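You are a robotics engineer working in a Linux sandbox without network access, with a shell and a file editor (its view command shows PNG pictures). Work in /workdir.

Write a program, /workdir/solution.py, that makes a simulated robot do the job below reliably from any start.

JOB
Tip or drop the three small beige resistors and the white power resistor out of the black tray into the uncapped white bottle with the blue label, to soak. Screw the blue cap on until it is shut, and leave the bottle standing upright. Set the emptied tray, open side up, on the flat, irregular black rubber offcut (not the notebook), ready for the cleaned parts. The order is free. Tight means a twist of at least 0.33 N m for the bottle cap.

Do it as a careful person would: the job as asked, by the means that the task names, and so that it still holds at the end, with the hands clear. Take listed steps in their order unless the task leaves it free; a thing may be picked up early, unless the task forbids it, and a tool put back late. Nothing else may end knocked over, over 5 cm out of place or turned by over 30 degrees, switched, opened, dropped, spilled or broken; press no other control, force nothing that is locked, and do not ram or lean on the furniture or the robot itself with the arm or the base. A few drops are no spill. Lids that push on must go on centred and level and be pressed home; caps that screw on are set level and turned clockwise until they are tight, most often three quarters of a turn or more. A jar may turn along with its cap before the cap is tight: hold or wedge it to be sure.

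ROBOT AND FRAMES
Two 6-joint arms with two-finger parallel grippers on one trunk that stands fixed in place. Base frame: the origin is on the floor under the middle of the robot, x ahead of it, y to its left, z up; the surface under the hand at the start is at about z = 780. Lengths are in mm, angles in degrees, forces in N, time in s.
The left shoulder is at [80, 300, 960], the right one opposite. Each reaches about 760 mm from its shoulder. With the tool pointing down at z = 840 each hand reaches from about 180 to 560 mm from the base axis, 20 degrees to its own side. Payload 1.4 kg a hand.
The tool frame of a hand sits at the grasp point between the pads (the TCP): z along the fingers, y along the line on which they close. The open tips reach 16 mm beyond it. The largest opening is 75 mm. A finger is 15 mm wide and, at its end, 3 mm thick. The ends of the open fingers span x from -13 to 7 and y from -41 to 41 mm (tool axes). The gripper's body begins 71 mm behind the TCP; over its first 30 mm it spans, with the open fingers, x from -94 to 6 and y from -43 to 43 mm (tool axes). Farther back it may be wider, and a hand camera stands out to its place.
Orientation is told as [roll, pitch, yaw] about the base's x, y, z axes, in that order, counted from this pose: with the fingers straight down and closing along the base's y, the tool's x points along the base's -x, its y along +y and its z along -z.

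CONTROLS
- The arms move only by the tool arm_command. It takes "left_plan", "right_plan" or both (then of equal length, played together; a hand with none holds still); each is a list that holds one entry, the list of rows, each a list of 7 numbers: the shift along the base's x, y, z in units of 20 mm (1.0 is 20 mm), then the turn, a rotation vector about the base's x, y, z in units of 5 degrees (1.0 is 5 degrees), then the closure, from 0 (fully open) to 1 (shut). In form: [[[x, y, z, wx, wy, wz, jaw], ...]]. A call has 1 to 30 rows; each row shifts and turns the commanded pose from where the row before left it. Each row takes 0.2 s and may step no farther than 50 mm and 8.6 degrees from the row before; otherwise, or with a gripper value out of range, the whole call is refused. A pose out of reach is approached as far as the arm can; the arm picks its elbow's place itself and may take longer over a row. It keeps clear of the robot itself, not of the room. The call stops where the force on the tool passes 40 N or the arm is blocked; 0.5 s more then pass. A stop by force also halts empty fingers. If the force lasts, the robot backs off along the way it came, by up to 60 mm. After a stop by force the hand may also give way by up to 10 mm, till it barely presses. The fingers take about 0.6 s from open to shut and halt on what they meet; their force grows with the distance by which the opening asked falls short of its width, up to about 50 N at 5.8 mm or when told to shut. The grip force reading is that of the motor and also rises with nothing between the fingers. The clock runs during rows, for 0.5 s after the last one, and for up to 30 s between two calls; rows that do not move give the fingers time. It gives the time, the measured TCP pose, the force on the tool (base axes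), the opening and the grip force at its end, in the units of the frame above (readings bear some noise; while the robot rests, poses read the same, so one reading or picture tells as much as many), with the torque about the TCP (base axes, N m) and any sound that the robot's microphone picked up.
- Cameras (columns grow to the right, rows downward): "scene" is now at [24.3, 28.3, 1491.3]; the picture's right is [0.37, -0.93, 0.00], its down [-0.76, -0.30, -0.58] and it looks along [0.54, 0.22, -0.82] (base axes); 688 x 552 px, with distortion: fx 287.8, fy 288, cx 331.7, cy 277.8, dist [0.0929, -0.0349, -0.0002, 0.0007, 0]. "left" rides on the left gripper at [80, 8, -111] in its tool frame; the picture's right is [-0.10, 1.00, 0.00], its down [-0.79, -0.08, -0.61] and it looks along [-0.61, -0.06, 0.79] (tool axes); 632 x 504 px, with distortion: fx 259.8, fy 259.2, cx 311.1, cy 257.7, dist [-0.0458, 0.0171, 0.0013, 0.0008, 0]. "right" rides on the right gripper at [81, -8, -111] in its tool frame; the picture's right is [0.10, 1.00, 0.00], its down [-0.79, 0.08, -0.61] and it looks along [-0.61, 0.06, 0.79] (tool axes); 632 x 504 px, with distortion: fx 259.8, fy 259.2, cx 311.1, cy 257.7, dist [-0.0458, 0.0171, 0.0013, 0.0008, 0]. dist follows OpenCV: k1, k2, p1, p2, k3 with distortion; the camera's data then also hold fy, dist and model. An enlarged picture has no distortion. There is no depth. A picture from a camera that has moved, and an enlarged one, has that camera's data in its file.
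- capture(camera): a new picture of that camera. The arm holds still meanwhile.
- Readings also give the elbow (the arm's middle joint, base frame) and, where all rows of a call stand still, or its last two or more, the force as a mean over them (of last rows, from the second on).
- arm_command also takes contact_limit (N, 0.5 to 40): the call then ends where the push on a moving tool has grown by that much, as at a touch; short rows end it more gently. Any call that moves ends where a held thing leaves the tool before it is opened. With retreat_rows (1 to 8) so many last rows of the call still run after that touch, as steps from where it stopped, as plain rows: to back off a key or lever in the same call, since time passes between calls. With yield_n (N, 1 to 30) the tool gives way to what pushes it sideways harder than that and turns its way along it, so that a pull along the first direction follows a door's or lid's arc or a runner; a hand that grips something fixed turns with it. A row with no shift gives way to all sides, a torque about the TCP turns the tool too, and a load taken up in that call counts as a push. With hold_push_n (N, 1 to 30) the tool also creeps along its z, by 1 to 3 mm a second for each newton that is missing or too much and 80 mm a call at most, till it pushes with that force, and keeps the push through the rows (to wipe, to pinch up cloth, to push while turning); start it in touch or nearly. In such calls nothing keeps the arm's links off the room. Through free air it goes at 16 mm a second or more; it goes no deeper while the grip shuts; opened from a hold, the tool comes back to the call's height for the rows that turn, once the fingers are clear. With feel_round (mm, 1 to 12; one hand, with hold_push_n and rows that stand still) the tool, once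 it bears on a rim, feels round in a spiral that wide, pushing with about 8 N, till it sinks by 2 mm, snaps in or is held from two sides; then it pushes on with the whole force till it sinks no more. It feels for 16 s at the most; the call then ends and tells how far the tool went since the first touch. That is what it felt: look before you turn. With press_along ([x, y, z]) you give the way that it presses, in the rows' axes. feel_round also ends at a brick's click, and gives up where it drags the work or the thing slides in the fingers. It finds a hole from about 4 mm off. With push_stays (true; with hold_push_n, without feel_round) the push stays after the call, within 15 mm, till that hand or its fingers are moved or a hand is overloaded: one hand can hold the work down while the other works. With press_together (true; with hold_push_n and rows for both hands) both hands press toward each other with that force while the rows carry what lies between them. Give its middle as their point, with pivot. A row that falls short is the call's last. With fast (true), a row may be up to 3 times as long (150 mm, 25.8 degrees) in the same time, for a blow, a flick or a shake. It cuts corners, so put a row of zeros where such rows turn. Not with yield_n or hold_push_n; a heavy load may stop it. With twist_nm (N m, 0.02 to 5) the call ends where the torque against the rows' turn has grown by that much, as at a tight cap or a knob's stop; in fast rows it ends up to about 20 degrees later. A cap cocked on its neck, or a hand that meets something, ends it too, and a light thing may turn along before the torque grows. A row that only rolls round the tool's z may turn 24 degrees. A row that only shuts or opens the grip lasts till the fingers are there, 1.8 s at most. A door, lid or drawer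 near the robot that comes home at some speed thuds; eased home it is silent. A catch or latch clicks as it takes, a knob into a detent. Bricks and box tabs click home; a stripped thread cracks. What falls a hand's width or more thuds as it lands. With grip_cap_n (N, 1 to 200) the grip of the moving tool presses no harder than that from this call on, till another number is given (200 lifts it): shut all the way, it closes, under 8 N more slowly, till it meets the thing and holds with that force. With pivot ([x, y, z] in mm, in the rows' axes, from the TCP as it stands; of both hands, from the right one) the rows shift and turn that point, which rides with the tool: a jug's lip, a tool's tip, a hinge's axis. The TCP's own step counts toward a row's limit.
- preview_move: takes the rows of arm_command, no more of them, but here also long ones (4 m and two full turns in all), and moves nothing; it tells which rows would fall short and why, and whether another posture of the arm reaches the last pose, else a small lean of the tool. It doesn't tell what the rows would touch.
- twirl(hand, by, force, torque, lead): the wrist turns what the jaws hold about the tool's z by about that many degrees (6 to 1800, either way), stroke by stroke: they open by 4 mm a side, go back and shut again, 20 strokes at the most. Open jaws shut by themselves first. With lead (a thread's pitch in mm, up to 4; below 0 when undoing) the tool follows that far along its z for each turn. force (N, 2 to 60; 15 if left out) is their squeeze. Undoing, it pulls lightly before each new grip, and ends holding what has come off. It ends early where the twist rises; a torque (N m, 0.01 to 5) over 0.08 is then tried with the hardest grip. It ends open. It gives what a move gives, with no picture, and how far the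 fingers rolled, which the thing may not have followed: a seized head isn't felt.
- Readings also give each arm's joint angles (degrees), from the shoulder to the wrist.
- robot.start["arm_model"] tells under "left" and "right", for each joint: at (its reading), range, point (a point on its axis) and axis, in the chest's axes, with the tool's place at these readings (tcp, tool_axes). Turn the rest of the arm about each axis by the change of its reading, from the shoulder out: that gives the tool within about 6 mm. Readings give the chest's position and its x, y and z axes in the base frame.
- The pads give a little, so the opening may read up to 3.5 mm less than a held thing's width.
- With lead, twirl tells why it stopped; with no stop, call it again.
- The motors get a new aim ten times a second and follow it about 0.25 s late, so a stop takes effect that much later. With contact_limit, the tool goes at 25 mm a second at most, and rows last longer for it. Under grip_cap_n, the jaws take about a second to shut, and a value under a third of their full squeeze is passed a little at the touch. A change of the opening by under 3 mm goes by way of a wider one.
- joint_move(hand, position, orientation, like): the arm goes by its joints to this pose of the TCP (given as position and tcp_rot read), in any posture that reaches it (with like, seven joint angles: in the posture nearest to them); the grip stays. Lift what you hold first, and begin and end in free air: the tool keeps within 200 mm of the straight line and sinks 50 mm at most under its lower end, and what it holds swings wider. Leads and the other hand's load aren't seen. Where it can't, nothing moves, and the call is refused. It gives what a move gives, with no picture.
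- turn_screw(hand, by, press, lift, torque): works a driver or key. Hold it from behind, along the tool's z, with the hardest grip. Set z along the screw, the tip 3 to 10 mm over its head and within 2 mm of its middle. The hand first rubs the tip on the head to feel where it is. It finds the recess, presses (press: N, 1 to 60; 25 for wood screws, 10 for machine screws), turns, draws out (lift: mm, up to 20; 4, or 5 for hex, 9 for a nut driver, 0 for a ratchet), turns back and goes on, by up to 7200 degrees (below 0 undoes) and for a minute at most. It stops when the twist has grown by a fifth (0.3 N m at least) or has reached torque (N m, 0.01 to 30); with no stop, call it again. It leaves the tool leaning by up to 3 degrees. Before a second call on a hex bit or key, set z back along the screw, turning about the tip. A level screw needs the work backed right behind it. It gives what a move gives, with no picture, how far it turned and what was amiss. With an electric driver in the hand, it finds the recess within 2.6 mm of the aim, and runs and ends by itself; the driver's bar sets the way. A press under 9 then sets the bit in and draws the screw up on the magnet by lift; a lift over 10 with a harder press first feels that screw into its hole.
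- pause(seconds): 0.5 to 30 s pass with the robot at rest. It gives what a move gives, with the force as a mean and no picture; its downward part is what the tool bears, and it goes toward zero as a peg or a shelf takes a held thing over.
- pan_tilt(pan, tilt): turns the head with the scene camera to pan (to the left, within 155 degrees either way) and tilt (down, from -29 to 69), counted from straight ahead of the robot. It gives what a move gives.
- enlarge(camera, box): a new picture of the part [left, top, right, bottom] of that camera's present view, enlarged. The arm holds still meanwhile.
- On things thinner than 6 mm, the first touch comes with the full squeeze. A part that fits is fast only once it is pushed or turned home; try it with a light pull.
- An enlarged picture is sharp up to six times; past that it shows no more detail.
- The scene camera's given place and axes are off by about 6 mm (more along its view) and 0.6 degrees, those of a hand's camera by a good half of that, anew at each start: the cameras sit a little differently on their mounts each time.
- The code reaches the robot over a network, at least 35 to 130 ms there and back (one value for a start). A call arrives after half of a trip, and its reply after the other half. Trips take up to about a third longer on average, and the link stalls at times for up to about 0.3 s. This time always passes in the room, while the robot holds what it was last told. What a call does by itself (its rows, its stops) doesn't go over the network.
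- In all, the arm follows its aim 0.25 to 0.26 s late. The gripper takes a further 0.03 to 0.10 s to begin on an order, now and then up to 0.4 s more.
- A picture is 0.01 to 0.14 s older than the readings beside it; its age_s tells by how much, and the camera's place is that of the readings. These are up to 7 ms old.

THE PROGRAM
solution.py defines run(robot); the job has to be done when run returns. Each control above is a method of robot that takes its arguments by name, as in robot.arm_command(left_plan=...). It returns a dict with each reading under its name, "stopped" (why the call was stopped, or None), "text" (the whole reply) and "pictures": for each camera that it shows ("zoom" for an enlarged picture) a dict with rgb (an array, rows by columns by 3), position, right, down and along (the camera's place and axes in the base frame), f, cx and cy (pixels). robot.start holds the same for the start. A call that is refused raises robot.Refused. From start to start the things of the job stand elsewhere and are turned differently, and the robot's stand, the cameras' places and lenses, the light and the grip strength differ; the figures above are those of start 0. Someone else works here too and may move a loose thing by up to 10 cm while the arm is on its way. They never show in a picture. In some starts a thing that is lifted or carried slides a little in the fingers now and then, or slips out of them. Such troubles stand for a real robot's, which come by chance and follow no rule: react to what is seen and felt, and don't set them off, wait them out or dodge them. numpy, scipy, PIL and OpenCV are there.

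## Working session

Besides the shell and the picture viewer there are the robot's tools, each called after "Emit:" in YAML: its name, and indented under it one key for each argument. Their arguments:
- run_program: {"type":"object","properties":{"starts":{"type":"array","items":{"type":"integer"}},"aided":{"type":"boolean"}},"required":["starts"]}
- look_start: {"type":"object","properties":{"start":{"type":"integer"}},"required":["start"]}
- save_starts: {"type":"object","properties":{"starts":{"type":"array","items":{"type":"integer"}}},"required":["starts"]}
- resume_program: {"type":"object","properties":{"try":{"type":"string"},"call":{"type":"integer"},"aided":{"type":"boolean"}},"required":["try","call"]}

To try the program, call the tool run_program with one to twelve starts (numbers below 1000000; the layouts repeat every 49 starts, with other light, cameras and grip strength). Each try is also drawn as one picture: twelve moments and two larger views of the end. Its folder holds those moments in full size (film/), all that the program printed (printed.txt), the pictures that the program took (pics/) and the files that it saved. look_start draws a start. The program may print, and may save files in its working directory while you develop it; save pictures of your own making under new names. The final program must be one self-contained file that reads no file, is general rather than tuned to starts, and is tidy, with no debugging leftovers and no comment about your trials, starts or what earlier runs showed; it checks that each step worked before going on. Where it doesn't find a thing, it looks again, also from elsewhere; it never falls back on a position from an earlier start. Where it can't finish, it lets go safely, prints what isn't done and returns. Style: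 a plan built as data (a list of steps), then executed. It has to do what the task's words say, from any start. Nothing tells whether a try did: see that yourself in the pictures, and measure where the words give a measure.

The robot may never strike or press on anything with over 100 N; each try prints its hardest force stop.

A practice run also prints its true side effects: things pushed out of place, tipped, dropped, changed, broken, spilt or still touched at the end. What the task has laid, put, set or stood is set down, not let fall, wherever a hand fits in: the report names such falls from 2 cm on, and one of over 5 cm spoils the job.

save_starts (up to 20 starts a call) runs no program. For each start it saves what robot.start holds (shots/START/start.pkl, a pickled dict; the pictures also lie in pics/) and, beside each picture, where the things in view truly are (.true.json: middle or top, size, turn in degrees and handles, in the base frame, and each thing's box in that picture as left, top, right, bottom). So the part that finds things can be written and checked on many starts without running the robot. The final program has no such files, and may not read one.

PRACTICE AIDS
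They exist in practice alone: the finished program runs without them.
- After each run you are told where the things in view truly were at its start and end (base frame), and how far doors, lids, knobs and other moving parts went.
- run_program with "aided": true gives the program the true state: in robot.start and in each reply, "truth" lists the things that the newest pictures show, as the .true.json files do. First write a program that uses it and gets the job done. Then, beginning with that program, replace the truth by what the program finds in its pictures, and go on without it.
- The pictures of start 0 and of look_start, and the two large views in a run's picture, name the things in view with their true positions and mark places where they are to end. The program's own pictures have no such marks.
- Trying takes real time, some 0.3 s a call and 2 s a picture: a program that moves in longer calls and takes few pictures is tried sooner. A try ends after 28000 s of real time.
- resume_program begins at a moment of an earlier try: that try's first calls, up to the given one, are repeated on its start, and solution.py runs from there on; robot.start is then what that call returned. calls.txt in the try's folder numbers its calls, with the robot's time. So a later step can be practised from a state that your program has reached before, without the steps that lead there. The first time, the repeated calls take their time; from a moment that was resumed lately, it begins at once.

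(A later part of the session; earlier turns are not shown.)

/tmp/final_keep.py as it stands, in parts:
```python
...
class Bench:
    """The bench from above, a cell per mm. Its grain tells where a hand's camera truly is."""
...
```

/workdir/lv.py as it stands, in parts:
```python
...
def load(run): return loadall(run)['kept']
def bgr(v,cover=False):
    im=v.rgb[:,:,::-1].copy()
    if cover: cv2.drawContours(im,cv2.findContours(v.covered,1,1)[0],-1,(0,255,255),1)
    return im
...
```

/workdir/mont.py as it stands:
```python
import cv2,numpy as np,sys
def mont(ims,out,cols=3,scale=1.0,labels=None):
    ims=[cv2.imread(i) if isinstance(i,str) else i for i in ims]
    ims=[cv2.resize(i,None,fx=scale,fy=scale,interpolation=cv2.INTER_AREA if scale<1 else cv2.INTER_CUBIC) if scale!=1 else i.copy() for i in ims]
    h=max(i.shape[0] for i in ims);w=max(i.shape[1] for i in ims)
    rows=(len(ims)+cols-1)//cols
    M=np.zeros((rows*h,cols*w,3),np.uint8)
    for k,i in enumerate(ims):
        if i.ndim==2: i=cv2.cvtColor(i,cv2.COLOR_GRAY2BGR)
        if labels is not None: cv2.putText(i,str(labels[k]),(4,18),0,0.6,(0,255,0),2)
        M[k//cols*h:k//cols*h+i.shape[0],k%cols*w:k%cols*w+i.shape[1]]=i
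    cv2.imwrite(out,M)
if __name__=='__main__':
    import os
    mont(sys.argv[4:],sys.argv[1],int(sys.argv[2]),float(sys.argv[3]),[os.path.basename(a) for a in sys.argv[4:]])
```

```bash
cd /workdir && cat src/20_bench.py src/35_finding.py
```

```text
# ---------------------------------------------------------------- pictures

def blur(image, sigma):
    return cv2.GaussianBlur(image.astype(np.float32), (0, 0), sigma)


def disc(radius):
    return cv2.getStructuringElement(cv2.MORPH_ELLIPSE, (2 * radius + 1,) * 2)


def morph(mask, how, radius):
    return cv2.morphologyEx(mask.astype(np.uint8), how, disc(radius)).astype(bool)


def blobs(mask, least, most=np.inf):
    """The [row, column] cells of each connected part whose area is within the limits."""
    count, labels, stats, _ = cv2.connectedComponentsWithStats(mask.astype(np.uint8))
    return [np.argwhere(labels == k) for k in range(1, count) if least <= stats[k, cv2.CC_STAT_AREA] <= most]


def hull_mask(shape, points):
    """The filled convex hull of [column, row] points."""
    mask = np.zeros(shape[:2], np.uint8)
    cv2.fillConvexPoly(mask, cv2.convexHull(np.rint(np.clip(points, -9999, 9999)).astype(np.int32)), 1)
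    return mask.astype(bool)


def pick(image, pixels):
    pixels = np.asarray(pixels, np.float32)
    return cv2.remap(image, pixels[..., 0], pixels[..., 1], cv2.INTER_LINEAR)


def level_grid(low, shape, z, step=1.0):
    x, y = np.meshgrid(low[0] + step * np.arange(shape[0]), low[1] + step * np.arange(shape[1]), indexing="ij")
    return np.stack([x, y, np.full(x.shape, float(z))], -1)


def behind_plate(eye, points):
    faces = [(PLATE_MIDDLE + side * PLATE_HALF - eye) / (points - eye + 1e-9) for side in (-1, 1)]
    return np.minimum(*faces).max(-1).clip(0) < np.maximum(*faces).min(-1).clip(None, 1)


class View:
    """A picture with its camera. `covered` marks where fingers or other things are in the way."""

    def __init__(self, picture):
        self.rgb = np.ascontiguousarray(picture["rgb"])
        axes = np.array([picture["right"], picture["down"], picture["along"]], float).T
        self.pose = Pose(picture["position"], Rotation.from_matrix(axes).as_matrix())
        self.focal = np.array([picture["f"], picture.get("fy", picture["f"])], float)
        self.centre = np.array([picture["cx"], picture["cy"]], float)
        self.dist = np.array(picture.get("dist", np.zeros(5)), float)
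        self.size = np.array(self.rgb.shape[1::-1])
        self.covered = np.zeros(self.rgb.shape[:2], np.uint8)

    def placed(self, pose):
        other = copy.copy(self)
        other.pose = pose
        return other

    def cover(self, points):
        """Marks what a convex thing hides."""
        self.covered = self.covered | hull_mask(self.rgb.shape, self.project(points))

    def project(self, points):
        c = self.pose.local(points)
        depth = np.maximum(c[..., 2], 1.0)
        x, y = c[..., 0] / depth, c[..., 1] / depth
        k1, k2, p1, p2, k3 = self.dist
        r2 = np.minimum(x * x + y * y, 2.6)
        gain = 1 + r2 * (k1 + r2 * (k2 + r2 * k3))
        bent = np.stack([x * gain + 2 * p1 * x * y + p2 * (r2 + 2 * x * x),
                         y * gain + p1 * (r2 + 2 * y * y) + 2 * p2 * x * y], -1)
        return bent * self.focal + self.centre

    def rays(self, pixels):
        pixels = np.asarray(pixels, float)
        flat = ((pixels - self.centre) / self.focal).reshape(-1, 1, 2)
        xy = cv2.undistortPoints(flat, np.eye(3), self.dist).reshape(pixels.shape)
        return unit(np.concatenate([xy, np.ones_like(xy[..., :1])], -1) @ self.pose.R.T)

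    def on_level(self, pixels, z):
        rays = self.rays(pixels)
        return self.pose.p + rays * ((z - self.pose.p[2]) / np.minimum(rays[..., 2:], -0.02))

    def sees(self, points):
        points = np.asarray(points, float)
        pixels = self.project(points)
        inside = (self.pose.local(points)[..., 2] > 20) & ((pixels >= 2) & (pixels <= self.size - 3)).all(-1)
        at = np.clip(pixels, 0, self.size - 1).astype(int)
        return inside & (self.covered[at[..., 1], at[..., 0]] == 0) & ~behind_plate(self.pose.p, points)

    def sample(self, points, image=None):
        return pick(self.rgb if image is None else image, self.project(points))

    def pixels_per_mm(self, point):
        return self.focal[0] / max(self.pose.local(point)[2], 20.0)


# ---------------------------------------------------------------- the bench as a map

def wood_colour(rgb, valid):
    """The wood is the lightest of the large warm surfaces; the floor is darker."""
    colours = rgb[valid].astype(np.float32)[::7]
    warm = colours[(colours[:, 0] > 120) & (colours[:, 0] > 1.12 * colours[:, 2])]
    if len(warm) < 50:
        return np.float32([235, 195, 160])
    return np.median(warm[warm[:, 1] > 0.82 * np.percentile(warm[:, 1], 93)], 0)


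def wood_mask(rgb, valid):
    off = np.log((blur(rgb, 1.0) + 4) / (wood_colour(rgb, valid) + 4))
    return valid & (off[..., 1] > -0.45) & (abs(np.diff(off, axis=-1)) < [0.13, 0.11]).all(-1)


def dark_mask(rgb, valid):
    return valid & (rgb.max(-1) < 0.42 * wood_colour(rgb, valid).max())


def grain_of(rgb, wood, smooth):
    """The wood's grain at even contrast, and where it is known."""
    known = morph(wood, cv2.MORPH_ERODE, 3).astype(np.float32)

    def mean(image, sigma):
        return blur(image, sigma) / (blur(known, sigma) + 1e-4)

    tone = np.log(rgb[..., 1:].sum(-1, dtype=np.float32) + 8) * known
    detail = (mean(tone, smooth) - mean(tone, 4.0)) * known
    detail = (detail - mean(detail, 4.0)) * known
    return np.clip(detail / (mean(abs(detail), 12.0) + 1e-3), -3, 3) * known, known


def slide_jacobian(view, points):
    """How the spots seen at these bench points slide when the camera shifts and turns."""
    rays = points - view.pose.p
    motion = np.concatenate([np.broadcast_to(np.eye(3), (len(rays), 3, 3)),
                             np.radians(np.cross(np.eye(3), rays[:, None])).transpose(0, 2, 1)], 2)
    return motion[:, :2] - (rays[:, :2] / rays[:, 2:])[..., None] * motion[:, 2:]


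class Bench:
    """The bench from above, a cell per mm. Its grain tells where a hand's camera truly is."""

    LOW, SHAPE = np.array([0, -850]), (950, 1550)

    def __init__(self, views):
        self.wood = np.zeros(self.SHAPE, bool)
        self.rgb = np.zeros((*self.SHAPE, 3), np.uint8)
        total, count = np.zeros((2, *self.SHAPE), np.float32)
        for view in views:
            corners = view.on_level(view.size * [[0, 0], [1, 0], [0, 1], [1, 1]], BENCH_Z)
            first, last = self.cells(corners.min(0)), self.cells(corners.max(0))
            if (last - first).min() < 20:
                continue
            part = np.s_[first[0]:last[0], first[1]:last[1]]
            grid = level_grid(self.LOW + first, last - first, BENCH_Z)
            rgb, valid = view.sample(grid), view.sees(grid)
            wood = wood_mask(rgb, valid)
            grain, known = grain_of(rgb, wood, 1.0)
            self.wood[part][valid] = wood[valid]
            self.rgb[part][valid] = rgb[valid]
            total[part] += grain
            count[part] += known
        light = self.rgb[..., 1] > 0.8 * wood_colour(self.rgb, self.wood)[1]
        bare = blobs(morph(self.wood & light, cv2.MORPH_OPEN, 4), 20000)
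        if not bare:
            raise Failed("no bench top is in view")
        self.top = hull_mask(self.SHAPE, max(bare, key=len)[:, ::-1])
        self.near_top = morph(self.top, cv2.MORPH_DILATE, 30)
        self.grain, self.known = self.top * total / np.maximum(count, 1), self.top * np.minimum(count, 1)

    def cells(self, points):
        return np.clip(np.rint(np.asarray(points)[..., :2] - self.LOW), 0, np.array(self.SHAPE) - 1).astype(int)

    def read(self, layer, points):
        at = self.cells(points)
        return layer[at[..., 0], at[..., 1]]

    def patch(self, points):
        """The cells within the convex hull of these points."""
        return hull_mask(self.SHAPE, (np.asarray(points)[:, :2] - self.LOW)[:, ::-1])

    def behind(self, view, points):
        """The cells that a convex thing hides from a camera."""
        return self.patch(view.on_level(view.project(points), BENCH_Z))

    def specks(self):
        """How each cell's colour differs from that of its surroundings."""
        return np.log((blur(self.rgb, 1.0) + 12) / (cv2.medianBlur(self.rgb, 45) + np.float32(12)))

    def window(self, layer, low, shape):
        at = np.asarray(low[:2]) - self.LOW
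        return cv2.warpAffine(layer, np.float32([[1, 0, -at[1]], [0, 1, -at[0]]]), (shape[1], shape[0]))

    @staticmethod
    def grain_in(view, grid):
        rays = grid - view.pose.p
        far = np.linalg.norm(rays, axis=-1)
        valid = view.sees(grid) & (far < 520) & (-rays[..., 2] > 0.33 * far)
        rgb = view.sample(grid, cv2.GaussianBlur(view.rgb, (0, 0), 0.6))
        return grain_of(rgb, wood_mask(rgb, valid), 0.8)

    def rough_fix(self, view, grid, reach):
        """Seeks patches of grain in the map and takes the camera pose that most of them agree on."""
        half = 24
        grain, known = self.grain_in(view, grid)
        mapped = self.window(self.grain, grid[0, 0] - reach, np.array(grid.shape[:2]) + 2 * reach)
        spots, scores = [], []
        for i in range(half, grid.shape[0] - half, 30):
            for j in range(half, grid.shape[1] - half, 30):
                patch = np.s_[i - half:i + half, j - half:j + half]
                if known[patch].mean() > 0.5:
                    around = mapped[i - half:i + half + 2 * reach, j - half:j + half + 2 * reach]
                    score = cv2.matchTemplate(around, grain[patch], cv2.TM_CCORR) / max((grain[patch] ** 2).sum(), 500)
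                    if score.max() > 0.25:
                        spots.append(grid[i, j])
                        scores.append(score)
        if len(spots) < 6:
            return None
        peaks = np.array([np.unravel_index(score.argmax(), score.shape) for score in scores]) - reach
        slides = slide_jacobian(view, np.array(spots))
        draws = np.random.default_rng(0).integers(len(spots), size=(1500, 4))
        a, b = slides[draws].reshape(-1, 8, 6), peaks[draws].reshape(-1, 8, 1)
        prior = np.diag(np.repeat([8.0, 2.0], 3) ** -2)
        guesses = np.linalg.solve(a.transpose(0, 2, 1) @ a + prior, a.transpose(0, 2, 1) @ b)[..., 0]
        at = np.clip(np.rint(np.einsum("nij,gj->gni", slides, guesses)).astype(int) + reach, 0, 2 * reach)
        lenient = np.array([cv2.dilate(score, disc(1)) for score in scores]).clip(0) ** 2
        best = guesses[lenient[np.arange(len(spots)), at[..., 0], at[..., 1]].sum(1).argmax()]
        return view.placed(view.pose.moved(best[:3], best[3:]))

    def fine_fix(self, view, grid):
        """Lays all the grain in view onto the map; gives the view so placed and how well it matches."""
        mapped, has = (self.window(layer, grid[0, 0], grid.shape) for layer in (self.grain, self.known))
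        layers = np.dstack([mapped, *np.gradient(mapped), has])
        for _ in range(4):
            grain, known = self.grain_in(view, grid)
            at = 2 * np.argwhere((known * has)[::2, ::2] > 0)
            if len(at) < 2000:
                return view, 0.0
            at = at[::len(at) // 15000 + 1]
            seen, slides = grain[at[:, 0], at[:, 1]], slide_jacobian(view, grid[at[:, 0], at[:, 1]])
            change = np.zeros(6)
            for _ in range(8):
                got = pick(layers, (at + slides @ change)[None, :, ::-1])[0]
                slope = np.einsum("ni,nij->nj", got[:, 1:3], slides) * (got[:, 3:] > 0.99)
                change += 1.4 * np.linalg.solve(slope.T @ slope + np.eye(6), slope.T @ (seen - got[:, 0]))
            view = view.placed(view.pose.moved(change[:3], change[3:]))
            if abs(slides @ change).max() < 1.0:
                break
        return view, float(seen @ got[:, 0] / (np.linalg.norm(seen) * np.linalg.norm(got[:, 0]) + 1e-6))

    def fix(self, view, reach, swings):
        """The view at its true pose, or None where its grain isn't found in the map."""
        ahead = view.pose.R @ unit([0, -0.35, 1])
        middle = view.pose.p + ahead * min(300, (BENCH_Z - view.pose.p[2]) / min(ahead[2], -0.1))
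        grid = level_grid(np.rint(middle) - 230, (460, 460), BENCH_Z)
        for swing in swings:
            rough = self.rough_fix(view.placed(view.pose.moved(0, swing)), grid, reach)
            if rough is not None:
                fine, match = self.fine_fix(rough, grid)
                note("   match", round(match, 2), swing)
                if match > 0.4:
                    return fine
        return None


# ---------------------------------------------------------------- where things may be in a picture

def blue_spots(view, height):
    """Middles of the blue spots of a cap's or a label's size, taken to be this high over the bench."""
    wood = wood_colour(view.rgb, view.covered == 0)
    red, green, blue = np.moveaxis(blur(view.rgb, 0.5) * [235, 200, 165] / wood, -1, 0)
    spots = []
    for cells in blobs((blue > 1.02 * red + 5) & (blue > green) & (view.covered == 0), 6):
        spot = view.on_level(cells.mean(0)[::-1], BENCH_Z + height)
        if 60 < len(cells) / view.pixels_per_mm(spot) ** 2 < 3000:
            spots.append(spot - height * UP)
    return spots


def cap_guesses(view):
    return [Pose(spot) for spot in blue_spots(view, CAP_HEIGHT / 2)]


def bottle_guesses(view):
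    return [Pose(spot + 0.85 * Bottle.RADIUS * toward(bearing(spot - view.pose.p)))
            for spot in blue_spots(view, np.mean(Bottle.BAND))]


def dark_guesses(view, shape, period, bench):
    """The places where something dark with this outline lies in lighter surroundings."""
    step, half, height = 3.0, 46, shape.corners[:, 2].mean()
    grid = level_grid(Bench.LOW, np.array(Bench.SHAPE) // 3, BENCH_Z + height, step)
    valid = view.sees(grid) & bench.read(bench.top, grid)
    layers = np.dstack([dark_mask(view.sample(grid), valid), valid]).astype(np.float32)

    def dark_share(part):
        dark, seen = np.moveaxis(cv2.filter2D(layers, -1, part / part.sum()), -1, 0)
        unseen = (0.7 - seen).clip(0)
        return (dark + unseen / 2) / (seen + unseen)

    yaws, scores = np.arange(0, period, 6), []
    for yaw in yaws:
        inside = hull_mask([2 * half + 1] * 2, (shape.corners @ about(2, yaw).T)[:, 1::-1] / step + half)
        rim = inside & ~morph(inside, cv2.MORPH_ERODE, 4)
        beyond = morph(inside, cv2.MORPH_DILATE, 4) & ~morph(inside, cv2.MORPH_DILATE, 1)
        scores.append(dark_share(rim) - dark_share(beyond))
    best = blur(np.max(scores, 0), 1.0)
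    peaks = blobs((best == cv2.dilate(best, disc(10))) & (best > 0.4), 1)
    cells = sorted((tuple(peak[0]) for peak in peaks), key=lambda cell: -best[cell])
    note('   dark', shape.name, [(grid[c][:2], round(float(best[c]), 2)) for c in cells[:4]])
    return [Pose(grid[cell] - height * UP, about(2, yaws[np.argmax([score[cell] for score in scores])]))
            for cell in cells[:5]]


def frame_guesses(view, near, half, height, step, reach):
    """Poses within reach of a point, best first, over which straight edges, however faint, make up a frame."""
    tone = np.log(blur(view.rgb, max(step / 2 * view.pixels_per_mm(near), 0.8)) + 12)
    half, cells = np.rint(np.asarray(half) / step).astype(int), int((reach + max(half)) / step) + 3
    grid, frames = level_grid([-cells * step] * 2, [2 * cells + 1] * 2, height, step), []
    for yaw in range(0, 180, 3):
        frame = Pose(near, about(2, yaw))
        seen = morph(view.sees(frame.at(grid)), cv2.MORPH_ERODE, 1)[..., None]
        score = -1.0 * (apart(grid, np.zeros(2)) > reach)
        for axis, slope in enumerate(np.gradient(view.sample(frame.at(grid), tone), axis=(0, 1))):
            short, whole = (np.roll([length, 1], axis).tolist() for length in (12, 2 * half[1 - axis] - 5))
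            edge = np.linalg.norm(cv2.blur(slope * seen, short), axis=-1).clip(0, 0.05)
            line = cv2.blur(cv2.dilate(edge, disc(1)), whole)
            score += np.roll(line, half[axis], axis) + np.roll(line, -half[axis], axis)
        best = np.unravel_index(blur(score, 1.0).argmax(), score.shape)
        frames.append((score[best], frame @ Pose(grid[best] * [1, 1, 0])))
    return [pose for _, pose in sorted(frames, key=lambda each: -each[0])[:2]]


def is_ceramic(view, kind, pose):
    """Whether the margin of a resistor's top, around its print, is evenly pale."""
    half = np.array([kind.body, kind.side]) / 2 - 1.4
    margin = silhouette(rounded_box(*half, kind.side / 2, 0.5), 1e4 * UP, 1.0, ANY).points
    colours = view.sample(pose.at(margin)[None], blur(view.rgb, 0.6))[0] / wood_colour(view.rgb, view.covered == 0)
    low, middle, high = np.percentile(colours, [15, 50, 85], axis=0)
    note("   ceramic", low, middle, high)
    return middle[2] > 0.85 * middle[0] and low[1] > max(0.6, 0.72 * high[1])


def resistor_near(view, spot, reach, yaws):
    """A resistor that lies within reach of a spot, or None; on the spot itself, these yaws are tried as well."""
    for kind in (POWER_RESISTOR, SMALL_RESISTOR):
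        half, middle = np.array([kind.body, kind.side]) / 2, spot + kind.side / 2 * UP
        on_the_spot = [Pose(middle, about(2, yaw)) for yaw in yaws]
        for guess in frame_guesses(view, middle, half, half[1], 0.5, reach) + on_the_spot:
            fit = best_fit(view, kind.top, guess, [2.5, 2.5, 0.5, 0.1, 0.1, 4])
            note("   stray", kind.name, fit)
            if fit.support > kind.top.least_support and is_ceramic(view, kind, fit.pose):
                return Thing(kind, fit.pose)
    return None


def resistors_in(view, tray):
    """The resistors that explain the light patches in the tray, longest first."""
    grid = tray.at(level_grid(-TRAY_HALF - 6, (2 * TRAY_HALF + 12).astype(int), TRAY_FLOOR + RESISTOR_TOP))
    light = blur(view.sample(grid).max(-1), 0.6) > 0.45 * wood_colour(view.rgb, view.covered == 0).max()
    light &= view.sees(grid) & (abs(tray.local(grid)[..., :2]) < TRAY_HALF - TRAY_WALL).all(-1)
    found, left = [], morph(light, cv2.MORPH_CLOSE, 1).astype(np.float32)
    for kind in (POWER_RESISTOR, SMALL_RESISTOR):
        half, yaws = np.array([kind.body, kind.side]) / 2, np.arange(0, 180, 10)
        around = [(abs(level_grid([-30, -30], [61, 61], 0) @ about(2, yaw))[..., :2] - half).max(-1) for yaw in yaws]
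        inside, beside = [out < 0 for out in around], [(out > 1.5) & (out < 4) for out in around]
        for _ in range(8):
            filled, spilt = (np.array([cv2.filter2D(left, -1, part / part.sum()) for part in parts])
                             for parts in (inside, beside))
            best = np.unravel_index((filled - 0.4 * spilt).argmax(), filled.shape)
            if filled[best] < 0.75:
                break
            guess = Pose(grid[best[1:]] + (half[1] - RESISTOR_TOP) * UP, about(2, tray.yaw + yaws[best[0]]))
            fit = best_fit(view, kind, guess, [3, 3, 0.3, 0.1, 0.1, 7])
            note("   resistor", kind.name, filled[best], fit)
            seen = fit.support > kind.least_support
            found += [Thing(kind, fit.pose)] * bool(seen)
            if not seen and kind is POWER_RESISTOR:
                break
            left[(abs((fit.pose if seen else guess).local(grid)[..., :2]) < half + 1.5).all(-1)] = 0
    return found


def guesses_for(shape, view, bench):
    if shape.is_round:
        guesses = cap_guesses(view) if shape is CAP else bottle_guesses(view)
    else:
        guesses = dark_guesses(view, shape, 180 if shape is TRAY else 360, bench)
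    return [guess for guess in guesses if bench.read(bench.near_top, guess.p)]
```

```bash
cd /workdir && python - <<'E'
from lv import *
L=load('33.93')
print([(l['call'],l['name']) for l in L if l['name'] in('map','scene')][:16])
tiles=[l['view'] for l in L if l['name']=='map']
B=Bench(tiles)
im=B.rgb[:,:,::-1].copy()
cv2.drawContours(im,cv2.findContours(B.top.astype(np.uint8),1,1)[0],-1,(0,255,255),2)
im=im[::-1,::-1]
sc=[l['view'] for l in L if l['name']=='scene']
top=np.hstack([bgr(sc[0]),bgr(sc[1])])
im=cv2.resize(im,(top.shape[1],int(im.shape[0]*top.shape[1]/im.shape[1])))
cv2.imwrite('v/a.png',np.vstack([top,im]))
E
```

```text
[(3, 'scene'), (4, 'map'), (5, 'map'), (12, 'map'), (13, 'map'), (14, 'map'), (15, 'map'), (16, 'map'), (17, 'map'), (18, 'map'), (19, 'map'), (20, 'scene'), (26, 'scene'), (66, 'scene'), (129, 'scene'), (192, 'scene')]
```

View /workdir/v/a.png

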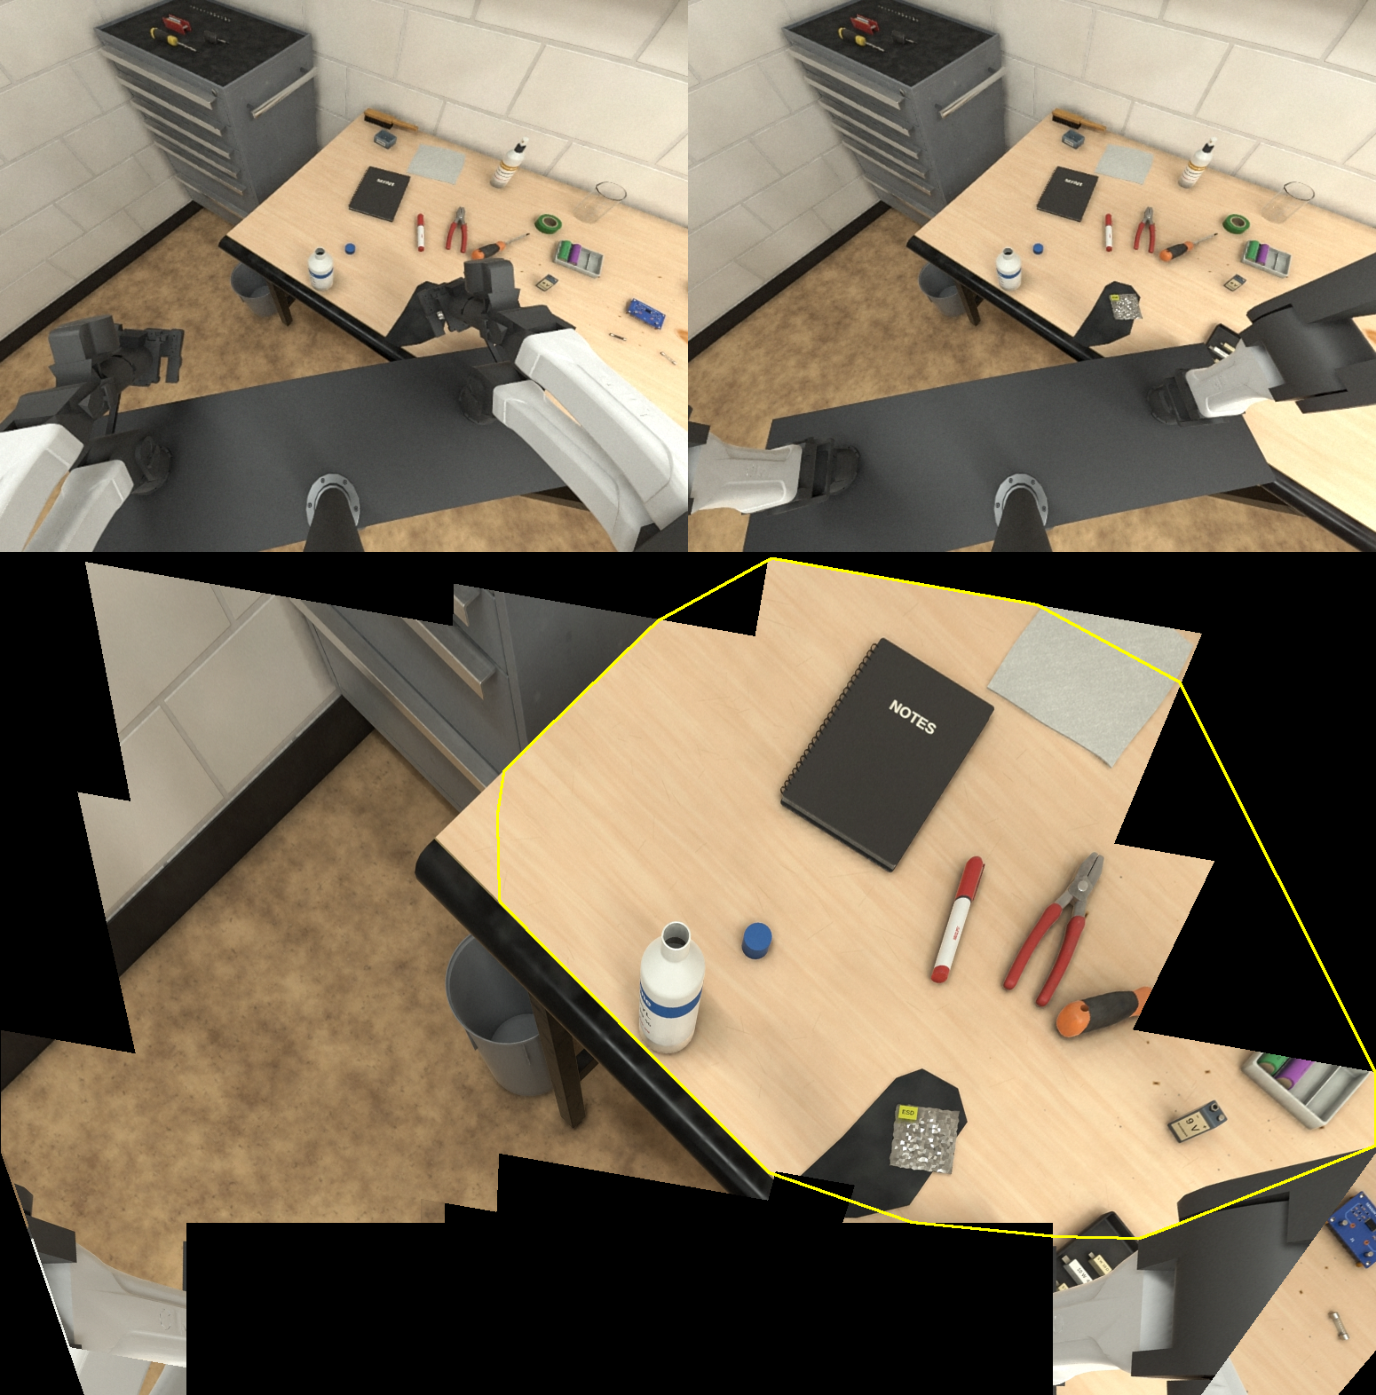

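```bash
cd /workdir && cat src/55_handling.py src/58_bottle.py
```

```text
# ---------------------------------------------------------------- taking, carrying and setting down

Hold = namedtuple("Hold", "grips width opening depth squeeze lift")
HEADINGS = np.arange(0, 360, 15)


def pinch(point, heading, lean, depth):
    """The tool's pose with its pads centred on a point and their lowest corner this deep below it."""
    R = tool(heading, lean)
    along = TIP_Z + (depth + (TIP_CORNER[0] - PAD_MIDDLE[0]) * R[2, 0]) / R[2, 2]
    return Pose(point - R @ [PAD_MIDDLE[0], 0, along], R)


def round_grips(height, leans, depth):
    return [pinch(height * UP, heading, lean, depth) for heading in HEADINGS for lean in leans]


def wall_grips():
    x, y = TRAY_HALF - TRAY_WALL / 2
    walls = [([along, side * y], 0) for along in (-48, -24, 0, 24, 48) for side in (-1, 1)]
    walls += [([-x, 0], 90), ([x, 0], 90)]
    return [pinch([*at, TRAY_FLOOR + 7], heading + flip, lean, 5.0)
            for at, heading in walls for flip in (0, 180) for lean in (0, 15, 28, 40)]


def resistor_grips(kind, off_middle, leans, tilts):
    """Grips across a lying resistor, leaning along it and tilted to its sides."""
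    depth = kind.side / 2 - 2
    return [Pose([0, 0, abs(tilt) / 12], about(0, tilt)) @ pinch(off_middle * toward(heading), heading, lean, depth)
            for heading, lean, tilt in product((0, 180), leans, tilts)]


def feeding_grips(kind):
    """Steep grips that leave enough of a resistor sticking out, on the camera's side, to go into the bottle."""
    return resistor_grips(kind, max(18.5 - kind.body / 2, 0.5), (0, 7, 14), (0, -7, 7, -14, 14))


def resistor_hold(kind):
    return Hold(resistor_grips(kind, 0, (0, 20, 35), (0, -12, 12, -25, 25)), kind.side, kind.side + 11, 8, 40, 18)


def squared(held):
    """A resistor's pose in the tool's frame once its sides lie flat on the pads."""
    across = held.R[:, 1] * np.sign(held.R[1, 1])
    return Pose(held.p * [1, 0, 1], turn(np.degrees(np.cross(across, [0, 1, 0]))) @ held.R)


HOLDS = {
    TRAY: Hold(wall_grips(), TRAY_WALL, 17, 11, 200, 16),
    CAP: Hold(round_grips(CAP_HEIGHT / 2, (0, 10, 20, 30, 40), 5.3), 2 * CAP_RADIUS, 46, 14, 40, 18),
    BOTTLE: Hold(round_grips(Bottle.HEIGHT - 7, (15, 30, 45, 55), 8.5), 2 * Bottle.NECK, 44, 17, 40, 14),
    CAPPED_BOTTLE: Hold(round_grips(Bottle.HEIGHT - 4, (15, 30, 45, 55), 9.0), 2 * CAP_RADIUS, 46, 18, 40, 14),
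    SMALL_RESISTOR: resistor_hold(SMALL_RESISTOR),
    POWER_RESISTOR: resistor_hold(POWER_RESISTOR),
}


def ease(arm, poses, opening, bottle):
    """The lesser of the joints' slack (degrees) and the arm's room (mm) at these poses and over them."""
    poses = [pose.raised(height) for pose in poses for height in (0, 45)]
    slack = arm.slack(*poses)
    if slack < 0:
        return slack
    centres, radii = balls_at(arm.name, [joints_for(arm.name, pose) for pose in poses], opening)
    gaps = np.minimum(gap_to_plate(centres), BOTTLE.gap(bottle.local(centres)) if bottle else np.inf)
    return min(slack, (gaps - radii).min())


def finger_room(grip, opening, resistors):
    """How far the open fingertips stay from these resistors."""
    tips = grip.at([[x, side * (opening / 2 + y), 12] for x in (-10, -2, 6) for y in (-4, 4) for side in (-1, 1)])
    gaps = [np.linalg.norm((abs(pose.local(tips)[:, :2]) - [kind.length / 2, kind.side / 2]).clip(0), axis=1).min()
            for kind, pose in resistors]
    return min(gaps, default=np.inf)


def lean_of(pose):
    return angle_between(pose.R[:, 2], -UP)


def come_down(cell, arm, thing, grip):
    """Looks from close above and brings the open fingers down beside a thing; gives its pose as seen."""
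    (shape, pose), depth = thing, HOLDS[thing.shape].depth
    for _ in range(3):
        arm.go((pose @ grip).raised(depth + 6))
        arm.settle((pose @ grip).raised(depth + 6), 1.5, 2.0)
        pose = cell.look_at(arm, shape, pose, 4)
        arm.settle((pose @ grip).raised(depth + 6), 1.0, 2.0)
        arm.go((pose @ grip).raised(1.0), step=5)
        if arm.pose().p[2] - (pose @ grip).p[2] < depth - 3:
            arm.settle(pose @ grip, 1.0, 0.8)
        if np.linalg.norm(arm.pose().p - (pose @ grip).p) < 3:
            return pose
        note("AGAIN", arm.pose().way_to(pose @ grip))
    raise Failed(f"the fingers did not get down beside the {shape.name}")


def take(cell, arm, thing, grip):
    """Shuts the fingers on a thing, which centres and squares it; `grip` is the tool's pose on the thing."""
    (shape, pose), hold = thing, HOLDS[thing.shape]
    open_hand(cell, arm, hold.opening)
    cell.travel(arm, (pose @ grip).raised(hold.depth + 35))
    pose = cell.look_at(arm, shape, pose, 10)
    arm.way_out = hold.opening, 40 * UP
    pose = come_down(cell, arm, Thing(shape, pose), grip)
    arm.jaws(0, grip_cap_n=hold.squeeze)
    cell.rig.wait(0.5)
    note("gripped", shape.name, arm.width(), arm.reads("grip_force"), arm.pose().way_to(pose @ grip))
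    if not is_holding(arm, shape):
        raise Failed(f"the fingers shut to {arm.width():.1f} mm instead of holding the {shape.name}")
    held = arm.pose().inverse() @ pose
    held.p[1] = grip.inverse().p[1]
    arm.gripped_as = squared(held) if isinstance(shape, Resistor) else held
    arm.load, arm.taken_at = Thing(shape, arm.gripped_as), arm.pose()


def is_holding(arm, shape):
    width = HOLDS[shape].width
    return max(width - 3.5, 0.4) < arm.width() < width + 3


def lower_and_release(arm, pose):
    arm.go(pose.raised(4), step=6)
    arm.settle(pose.raised(4), 2.0, 1.5)
    arm.go(pose.raised(-0.5), step=3, in_touch=True)
    arm.withdraw()


def put_back(cell, arm):
    """Sets a held thing down: on the spot if it is carried low, else where it was taken."""
    pose, origin = arm.pose(), arm.taken_at
    if pose.p[2] - origin.p[2] < 25:
        origin = pose.raised(origin.p[2] - pose.p[2])
    else:
        arm.go(pose.raised(20))
        cell.travel(arm, origin.raised(35), step=25)
    lower_and_release(arm, origin)


def empty_hand(cell, arm):
    if arm.load and is_holding(arm, arm.load.shape):
        put_back(cell, arm)
    arm.withdraw()


def open_hand(cell, arm, opening):
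    empty_hand(cell, arm)
    arm.jaws(opening)


def carry(cell, thing, goals, resistors=()):
    """Takes a thing, carries it low and straight to the handiest of the goals, and sets it down."""
    (shape, pose), hold = thing, HOLDS[thing.shape]
    bottle = None if shape.name == "bottle" else cell.places.get("bottle")
    choices = []
    for arm, grip in product(cell.arms.values(), hold.grips):
        if arm.slack(pose @ grip) > 5 and finger_room(pose @ grip, hold.opening, resistors) > 6:
            for goal in goals:
                way = [pose.part_way(goal, share) @ grip for share in np.linspace(0, 1, 5)]
                margin = ease(arm, way, hold.opening, bottle)
                effort = 0.15 * lean_of(grip) + 0.08 * np.linalg.norm(grip.p[:2]) + 0.01 * abs(pose.way_to(goal)[5])
                choices += [(min(margin, 20) - effort, arm, grip, goal)] * bool(margin > 5)
    if not choices:
        return False
    arm, grip, goal = cell.choose(choices)
    note("CARRY", shape.name, arm.name, grip, goal)
    take(cell, arm, thing, grip)
    lifted = arm.pose().raised(hold.lift)
    arm.go(lifted, step=5)
    arm.settle(lifted, 4.0, 2.0); tnote(shape.name)
    arm.check_load()
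    start, end = arm.load_pose(), goal.raised(hold.lift)
    way = start.way_to(end)
    shares = eased(int(max(np.linalg.norm(way[:3]) / 12, abs(way[5]) / 5)) + 5, 4)
    arm.must_play(arm.aims_for([start.part_way(end, share) @ arm.load.pose.inverse() for share in shares]))
    cell.wide_view(arm.name)
    arm.check_load()
    arm.settle(end @ arm.load.pose.inverse(), 2.0, 2.0)
    tnote(shape.name)
    lower_and_release(arm, goal @ arm.load.pose.inverse())
    tnote(shape.name, "bag")
    if shape.name in cell.places:
        cell.places[shape.name] = goal
    return True


def free_spots(cell, thing):
    """Poses on bare wood, nearest first, to which a thing can be carried low and straight."""
    shape, pose = thing
    view = keep("ground", cell.close_view("scene", pose.p + rounded_box(330, 330, 0, 1)))
    bare = morph(Bench([view]).wood, cv2.MORPH_CLOSE, 3) | cell.bench.behind(view, surroundings(shape, pose, 14))
    bare &= cell.bench.top
    if shape.name == "bottle":
        bare |= cell.bench.patch(cell.bottle_home.at(ring(Bottle.RADIUS + 22, 0)))
    for name in cell.places.keys() - {shape.name}:
        bare &= ~cell.bench.patch(cell.places[name].at(cell.shapes[name].corners))
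    room = cv2.distanceTransform(bare.astype(np.uint8), cv2.DIST_L2, 3)
    rim = silhouette(shape.corners, 1e4 * UP, 10, ANY).points
    foot = np.vstack([rim * share for share in (1, 0.7, 0.3)])

    def crowding(place, margin):
        return np.mean(cell.bench.read(room, place.at(foot)) < margin)

    shifts = level_grid([-300, -300], [51, 51], 0, 12).reshape(-1, 3)
    moves = product(shifts, [0] if shape.is_round else range(-90, 91, 30))
    for shift, yaw in sorted(moves, key=lambda move: np.linalg.norm(move[0]) + 0.6 * abs(move[1])):
        goal = Pose(pose.p + shift, about(2, pose.yaw + yaw))
        if crowding(goal, 12) == 0:
            on_the_way = max(crowding(pose.part_way(goal, share), 5) for share in np.linspace(0, 1, 10))
            if isinstance(shape, Resistor) or on_the_way <= crowding(pose, 5):
                yield goal


def relocate(cell, thing, suits, resistors=()):
    """Carries a thing to the nearest free spot that suits."""
    goals = islice(filter(suits, free_spots(cell, thing)), 40)
    if not any(carry(cell, thing, [goal], resistors) for goal in goals):
        raise NoPlace(f"there is no better place within reach for the {thing.shape.name}")


def line_up(arm, bottle, target, tolerance, load_in_view=True):
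    """Looks and trims till the held thing is where `target` puts it over the bottle; gives the bottle as last seen."""
    arm.go(target(bottle), step=7)
    arm.settle(target(bottle), 2.5, 2.5)
    for _ in range(7):
        bottle = arm.gauge(BOTTLE, bottle, 5)
        if load_in_view and not arm.check_load():
            raise Failed(f"the {arm.load.shape.name} is not seen between the fingers")
        off = arm.pose().way_to(target(bottle))
        note("   off", off); compare(arm, bottle)
        if np.linalg.norm(off[:2]) < tolerance and abs(off[2]) < 3:
            return bottle
        arm.settle(target(bottle), 0.6, 1.5)
    raise Failed(f"the {arm.load.shape.name} does not come to rest over the bottle's mouth")


# ---------------------------------------------------------------- the bottle's place

TRAY_SEAT = Pose([-8.0, 9.0, OFFCUT_HEIGHT + 1])  # where the offcut has most rubber under the tray


def reach_margin(hand, point, nearest, farthest):
    radius = apart(point, arm_base(hand))
    return min(radius - nearest, farthest - radius)


def bottle_margin(cell, bottle):
    """By how many mm the bottle's place suits the work of both hands and keeps off the other things."""
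    pairs = [min(reach_margin(holder, bottle.p, 470, 700), reach_margin(turner, bottle.p, 270, 490))
             for holder, turner in (("left", "right"), ("right", "left"))]
    margins = [max(pairs)]
    for name, distance in (("cap", 95), ("tray", 190)):
        if name in cell.places:
            margins.append(apart(cell.places[name].p, bottle.p) - distance)
    return min(*margins, margin_to_offcut(cell, bottle))


def margin_to_offcut(cell, bottle):
    out = abs((cell.places["offcut"] @ TRAY_SEAT).local(bottle.p)[:2]) - TRAY_HALF
    return np.linalg.norm(out.clip(0)) - Bottle.RADIUS - 25


def move_bottle(cell, suits):
    bottle = cell.places["bottle"]
    cell.bottle_home = cell.bottle_home or bottle
    relocate(cell, Thing(cell.shapes["bottle"], bottle), suits)


def handy_bottle(cell):
    """Finds the bottle; where it stands badly for the work and there is a better place, moves it first."""
    if bottle_margin(cell, cell.find("bottle")) < 0:
        with suppress(NoPlace):
            move_bottle(cell, lambda goal: bottle_margin(cell, goal) > 14)
            cell.find("bottle")
    return cell.places["bottle"]


def bring_bottle_back(cell):
    move_bottle(cell, lambda goal: apart(goal.p, cell.bottle_home.p) < 28)


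def bottle_is_back(cell):
    """The bottle stands upright, and near where it stood unless that place is needed for the tray."""
    bottle, home = cell.find("bottle"), cell.bottle_home
    return home is None or apart(bottle.p, home.p) < 42 or margin_to_offcut(cell, home) < -10
```

```bash
cd /workdir && cat src/60_resistors.py src/80_tray.py; grep -n "^TRAY\|^OFFCUT\|^RESIS\|^SMALL\|^POWER\|^CAP" src/30_shapes.py
```

```text
# ---------------------------------------------------------------- the resistors

RESISTOR_COUNT = 4
FINGER_OVER_RIM = np.array([8.0, 0.0, -2.0])  # the point of a finger that comes nearest to the bottle


def changed_spots(cell, views, eye):
    """Middles of the specks on the bench that were not there when it was mapped, the plainest first."""
    now = Bench(views)
    specks = now.specks()
    change = np.minimum(*(np.linalg.norm(each, axis=-1) for each in (specks, specks - cell.bench.specks())))
    hidden = np.any([cell.bench.behind(eye, corners) for corners in cell.standing(3)], 0)
    in_both = morph(now.rgb.any(-1) & cell.bench.rgb.any(-1), cv2.MORPH_ERODE, 8)
    change = blur(change.clip(0, 0.3) * (cell.bench.near_top & in_both & ~hidden), 6)
    change *= (change == cv2.dilate(change, disc(12))) * np.where(cell.bench.top, 1.0, 0.55)
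    peaks = [tuple(peak[0]) for peak in blobs(change > 0.06, 1)]
    note('peaks', [(Bench.LOW + at, round(float(change[at]), 2)) for at in sorted(peaks, key=lambda at: -change[at])[:14]])
    return [np.r_[Bench.LOW + at, BENCH_Z] for at in sorted(peaks, key=lambda at: -change[at])]


def strays_seen(cell, camera):
    """A resistor beside the tray. The hands look only where the head can't: behind the things of the job."""
    wide = cell.wide_view(camera)
    spots = changed_spots(cell, cell.bench_tiles(TILES) if camera == "scene" else [wide], wide)
    spots = [spot for spot in spots if min(apart(spot, arm_base(hand)) for hand in SIDE) < 700]
    if camera != "scene":
        unseen = np.any([cell.bench.behind(cell.rig.lenses["scene"], corners) for corners in cell.standing(35)], 0)
        spots = [spot for spot in spots if cell.bench.read(unseen, spot) and wide.sees(spot + ring(12, 0)).all()]
    yaws = range(0, 180, 12) if camera == "scene" and cell.soaking < RESISTOR_COUNT else ()
    for spot in spots[:10]:
        stray = resistor_near(keep("stray", cell.close_view(camera, spot + ring(55, 0)), spot=spot), spot, 28, yaws)
        if stray:
            return [stray]
    return []


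def seen_in_tray(cell, camera):
    tray = cell.places["tray"] if camera == "scene" else cell.spot(camera, "tray")
    return resistors_in(keep("res", cell.close_view(camera, surroundings(TRAY, tray, 10))), tray) if tray else []


def loose_resistors(cell):
    """The resistors in the tray or, once it is empty, beside it; missing ones are sought from all sides."""
    tray = cell.find("tray")
    found = seen_in_tray(cell, "scene")
    if found:
        return found
    bottle = cell.find("bottle")
    if cell.soaking >= RESISTOR_COUNT:
        return strays_seen(cell, "scene")
    return cell.search(partial(seen_in_tray, cell), tray.p) or cell.search(partial(strays_seen, cell), bottle.p)


def lower_end(load):
    """The middle of the held resistor's end on the camera's side, and its axis, in the tool's frame."""
    kind, held = load
    axis = held.R[:, 0] * np.sign(held.R[0, 0])
    return held.p + axis * kind.body / 2, axis


def over_mouth(load, heading, height, bottle):
    """The tool's pose that holds a resistor upright with its lower end this high over the mouth."""
    end, axis = lower_end(load)
    R = bottle.R @ tool(heading - bottle.yaw, 90) @ about(1, np.degrees(np.arctan2(axis[2], axis[0])))
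    return Pose(bottle.at((Bottle.HEIGHT + height) * UP) - R @ end, R)


def mouth_approach(arm, load, bottle):
    """The joints' slack at the mouth and the heading, as straight from the shoulder as will do, that gives it."""
    headings = bearing(bottle.p - arm_base(arm.name)) + np.array([0, 15, -15, 30, -30, 45, -45])
    return max(((min(arm.slack(over_mouth(load, heading, 0, bottle)), 15), heading) for heading in headings),
               key=lambda approach: approach[0])


def picks(cell, resistor):
    """The arms and grips that can take a resistor into the bottle, each after its merit."""
    (kind, pose), bottle = resistor, cell.places["bottle"]
    for arm in cell.arms.values():
        if reach_margin(arm.name, bottle.p, 370, 750) > 0 and reach_margin(arm.name, pose.p, 165, 610) > 0:
            for grip in feeding_grips(kind):
                margin = ease(arm, [pose @ grip], HOLDS[kind].opening, bottle)
                if margin > 7:
                    margin = min(margin, mouth_approach(arm, Thing(kind, squared(grip.inverse())), bottle)[0])
                if margin > 7:
                    yield margin - 0.4 * lean_of(grip), arm, grip


def can_pick(cell, resistors, least_merit=-np.inf):
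    return all(any(merit > least_merit for merit, *_ in picks(cell, each)) for each in resistors)


def bring_within_reach(cell, resistors):
    """Moves the tray, or a resistor that lies beside it, to where a hand can pick."""
    tray, stray = cell.places["tray"], resistors[0]
    if (abs(tray.local(stray.pose.p)[:2]) > TRAY_HALF).any():
        relocate(cell, stray, lambda goal: can_pick(cell, [Thing(stray.shape, goal)], 9))
        return

    def suits(goal):
        return can_pick(cell, [Thing(kind, goal @ tray.inverse() @ pose) for kind, pose in resistors], 9)

    relocate(cell, Thing(TRAY, tray), suits, resistors)


def drop_into_bottle(cell, arm):
    bottle = cell.spot("scene", "bottle") or cell.places["bottle"]
    _, heading = mouth_approach(arm, arm.load, bottle)
    end, axis = lower_end(arm.load)
    depth = np.clip((end - FINGER_OVER_RIM) @ axis - 2.5, 0, 5.5)

    def target(height, bottle):
        return over_mouth(arm.load, heading, height, bottle)

    waiting, back = target(35, bottle), toward(bearing(arm.pose().p - bottle.p))
    for distance in (150, 40):
        if arm.slack(waiting.moved(distance * back)) > 3:
            cell.travel(arm, waiting.moved(distance * back), step=25)
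    if apart(arm.pose().p, waiting.p) > 70:
        cell.travel(arm, waiting, step=25)
    bottle = arm.gauge(BOTTLE, bottle, 10)
    for overshoot in (0, 1.5, 3):
        bottle = line_up(arm, bottle, partial(target, 21), 2.5)
        bottle = line_up(arm, bottle, partial(target, 3), 1.0, load_in_view=False)
        arm.go(target(-depth - overshoot, bottle), step=4, in_touch=True)
        bottle = arm.gauge(BOTTLE, bottle, 4)
        off = arm.pose().way_to(target(-depth, bottle))
        note("off in", off, arm.width(), depth); compare(arm, bottle)
        if not is_holding(arm, arm.load.shape):
            raise Failed(f"the {arm.load.shape.name} has left the fingers")
        if off[2] > min(-2.5, 2 - depth) and np.linalg.norm(off[:2]) < 3.5:
            arm.withdraw()
            return
    raise Failed(f"the {arm.load.shape.name} does not go into the bottle's mouth")


def soak_next_resistor(cell):
    """Drops one more resistor into the bottle, or makes it possible to."""
    handy_bottle(cell)
    if not can_pick(cell, cell.loose):
        bring_within_reach(cell, sorted(cell.loose, key=lambda each: can_pick(cell, [each])))
        return
    choices = []
    for resistor in cell.loose:
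        others = [each for each in cell.loose if each is not resistor]
        for merit, arm, grip in picks(cell, resistor):
            room = finger_room(resistor.pose @ grip, HOLDS[resistor.shape].opening, others)
            choices.append((merit + 4 * min(room, 4), resistor, arm, grip))
    resistor, arm, grip = cell.choose(choices)
    note("PICK", arm.name, lean_of(grip), grip)
    take(cell, arm, resistor, grip)
    arm.go(arm.pose().raised(30), step=8)
    if not arm.check_load():
        raise Failed(f"the {resistor.shape.name} is not seen between the fingers")
    drop_into_bottle(cell, arm)
    cell.soaking += 1


def resistors_are_soaking(cell):
    cell.loose = loose_resistors(cell)
    note("LOOSE", [each.pose.p for each in cell.loose], cell.soaking)
    return not cell.loose


# ---------------------------------------------------------------- the tray

def set_tray_on_offcut(cell):
    tray, bottle, seat = Thing(TRAY, cell.places["tray"]), cell.find("bottle"), cell.places["offcut"] @ TRAY_SEAT
    if margin_to_offcut(cell, bottle) < -10:
        move_bottle(cell, lambda goal: margin_to_offcut(cell, goal) > 14)
    elif not carry(cell, tray, [Pose(seat.p, about(2, seat.yaw + yaw)) for yaw in (0, 180)]):
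        relocate(cell, tray, lambda goal: apart(goal.p, WORK_MIDDLE) < apart(tray.pose.p, WORK_MIDDLE) - 40)


def tray_is_on_offcut(cell):
    tray, seat = cell.find("tray"), cell.find("offcut") @ TRAY_SEAT
    note("   SEAT", seat.inverse() @ tray)
    return apart(tray.p, seat.p) < 13 and abs(wrap(tray.yaw - seat.yaw, 180)) < 10


154:CAP_RADIUS, CAP_HEIGHT = 15.35, 15.3
155:TRAY_HALF, TRAY_HEIGHT, TRAY_FLOOR, TRAY_WALL = np.array([75.0, 41.0]), 16.0, 4.0, 3.0
156:OFFCUT_HEIGHT, RESISTOR_TOP = 2.0, 7.0
158:CAP = Solid("cap", [ring(CAP_RADIUS, 0), ring(CAP_RADIUS, CAP_HEIGHT - 0.2), ring(CAP_RADIUS - 0.2, CAP_HEIGHT)],
160:TRAY, OFFCUT = Tray(), Offcut()
161:SMALL_RESISTOR = Resistor("small resistor", 22.0, 9.0, 34.0)
162:POWER_RESISTOR = Resistor("power resistor", 48.0, 10.0, 64.0)
```

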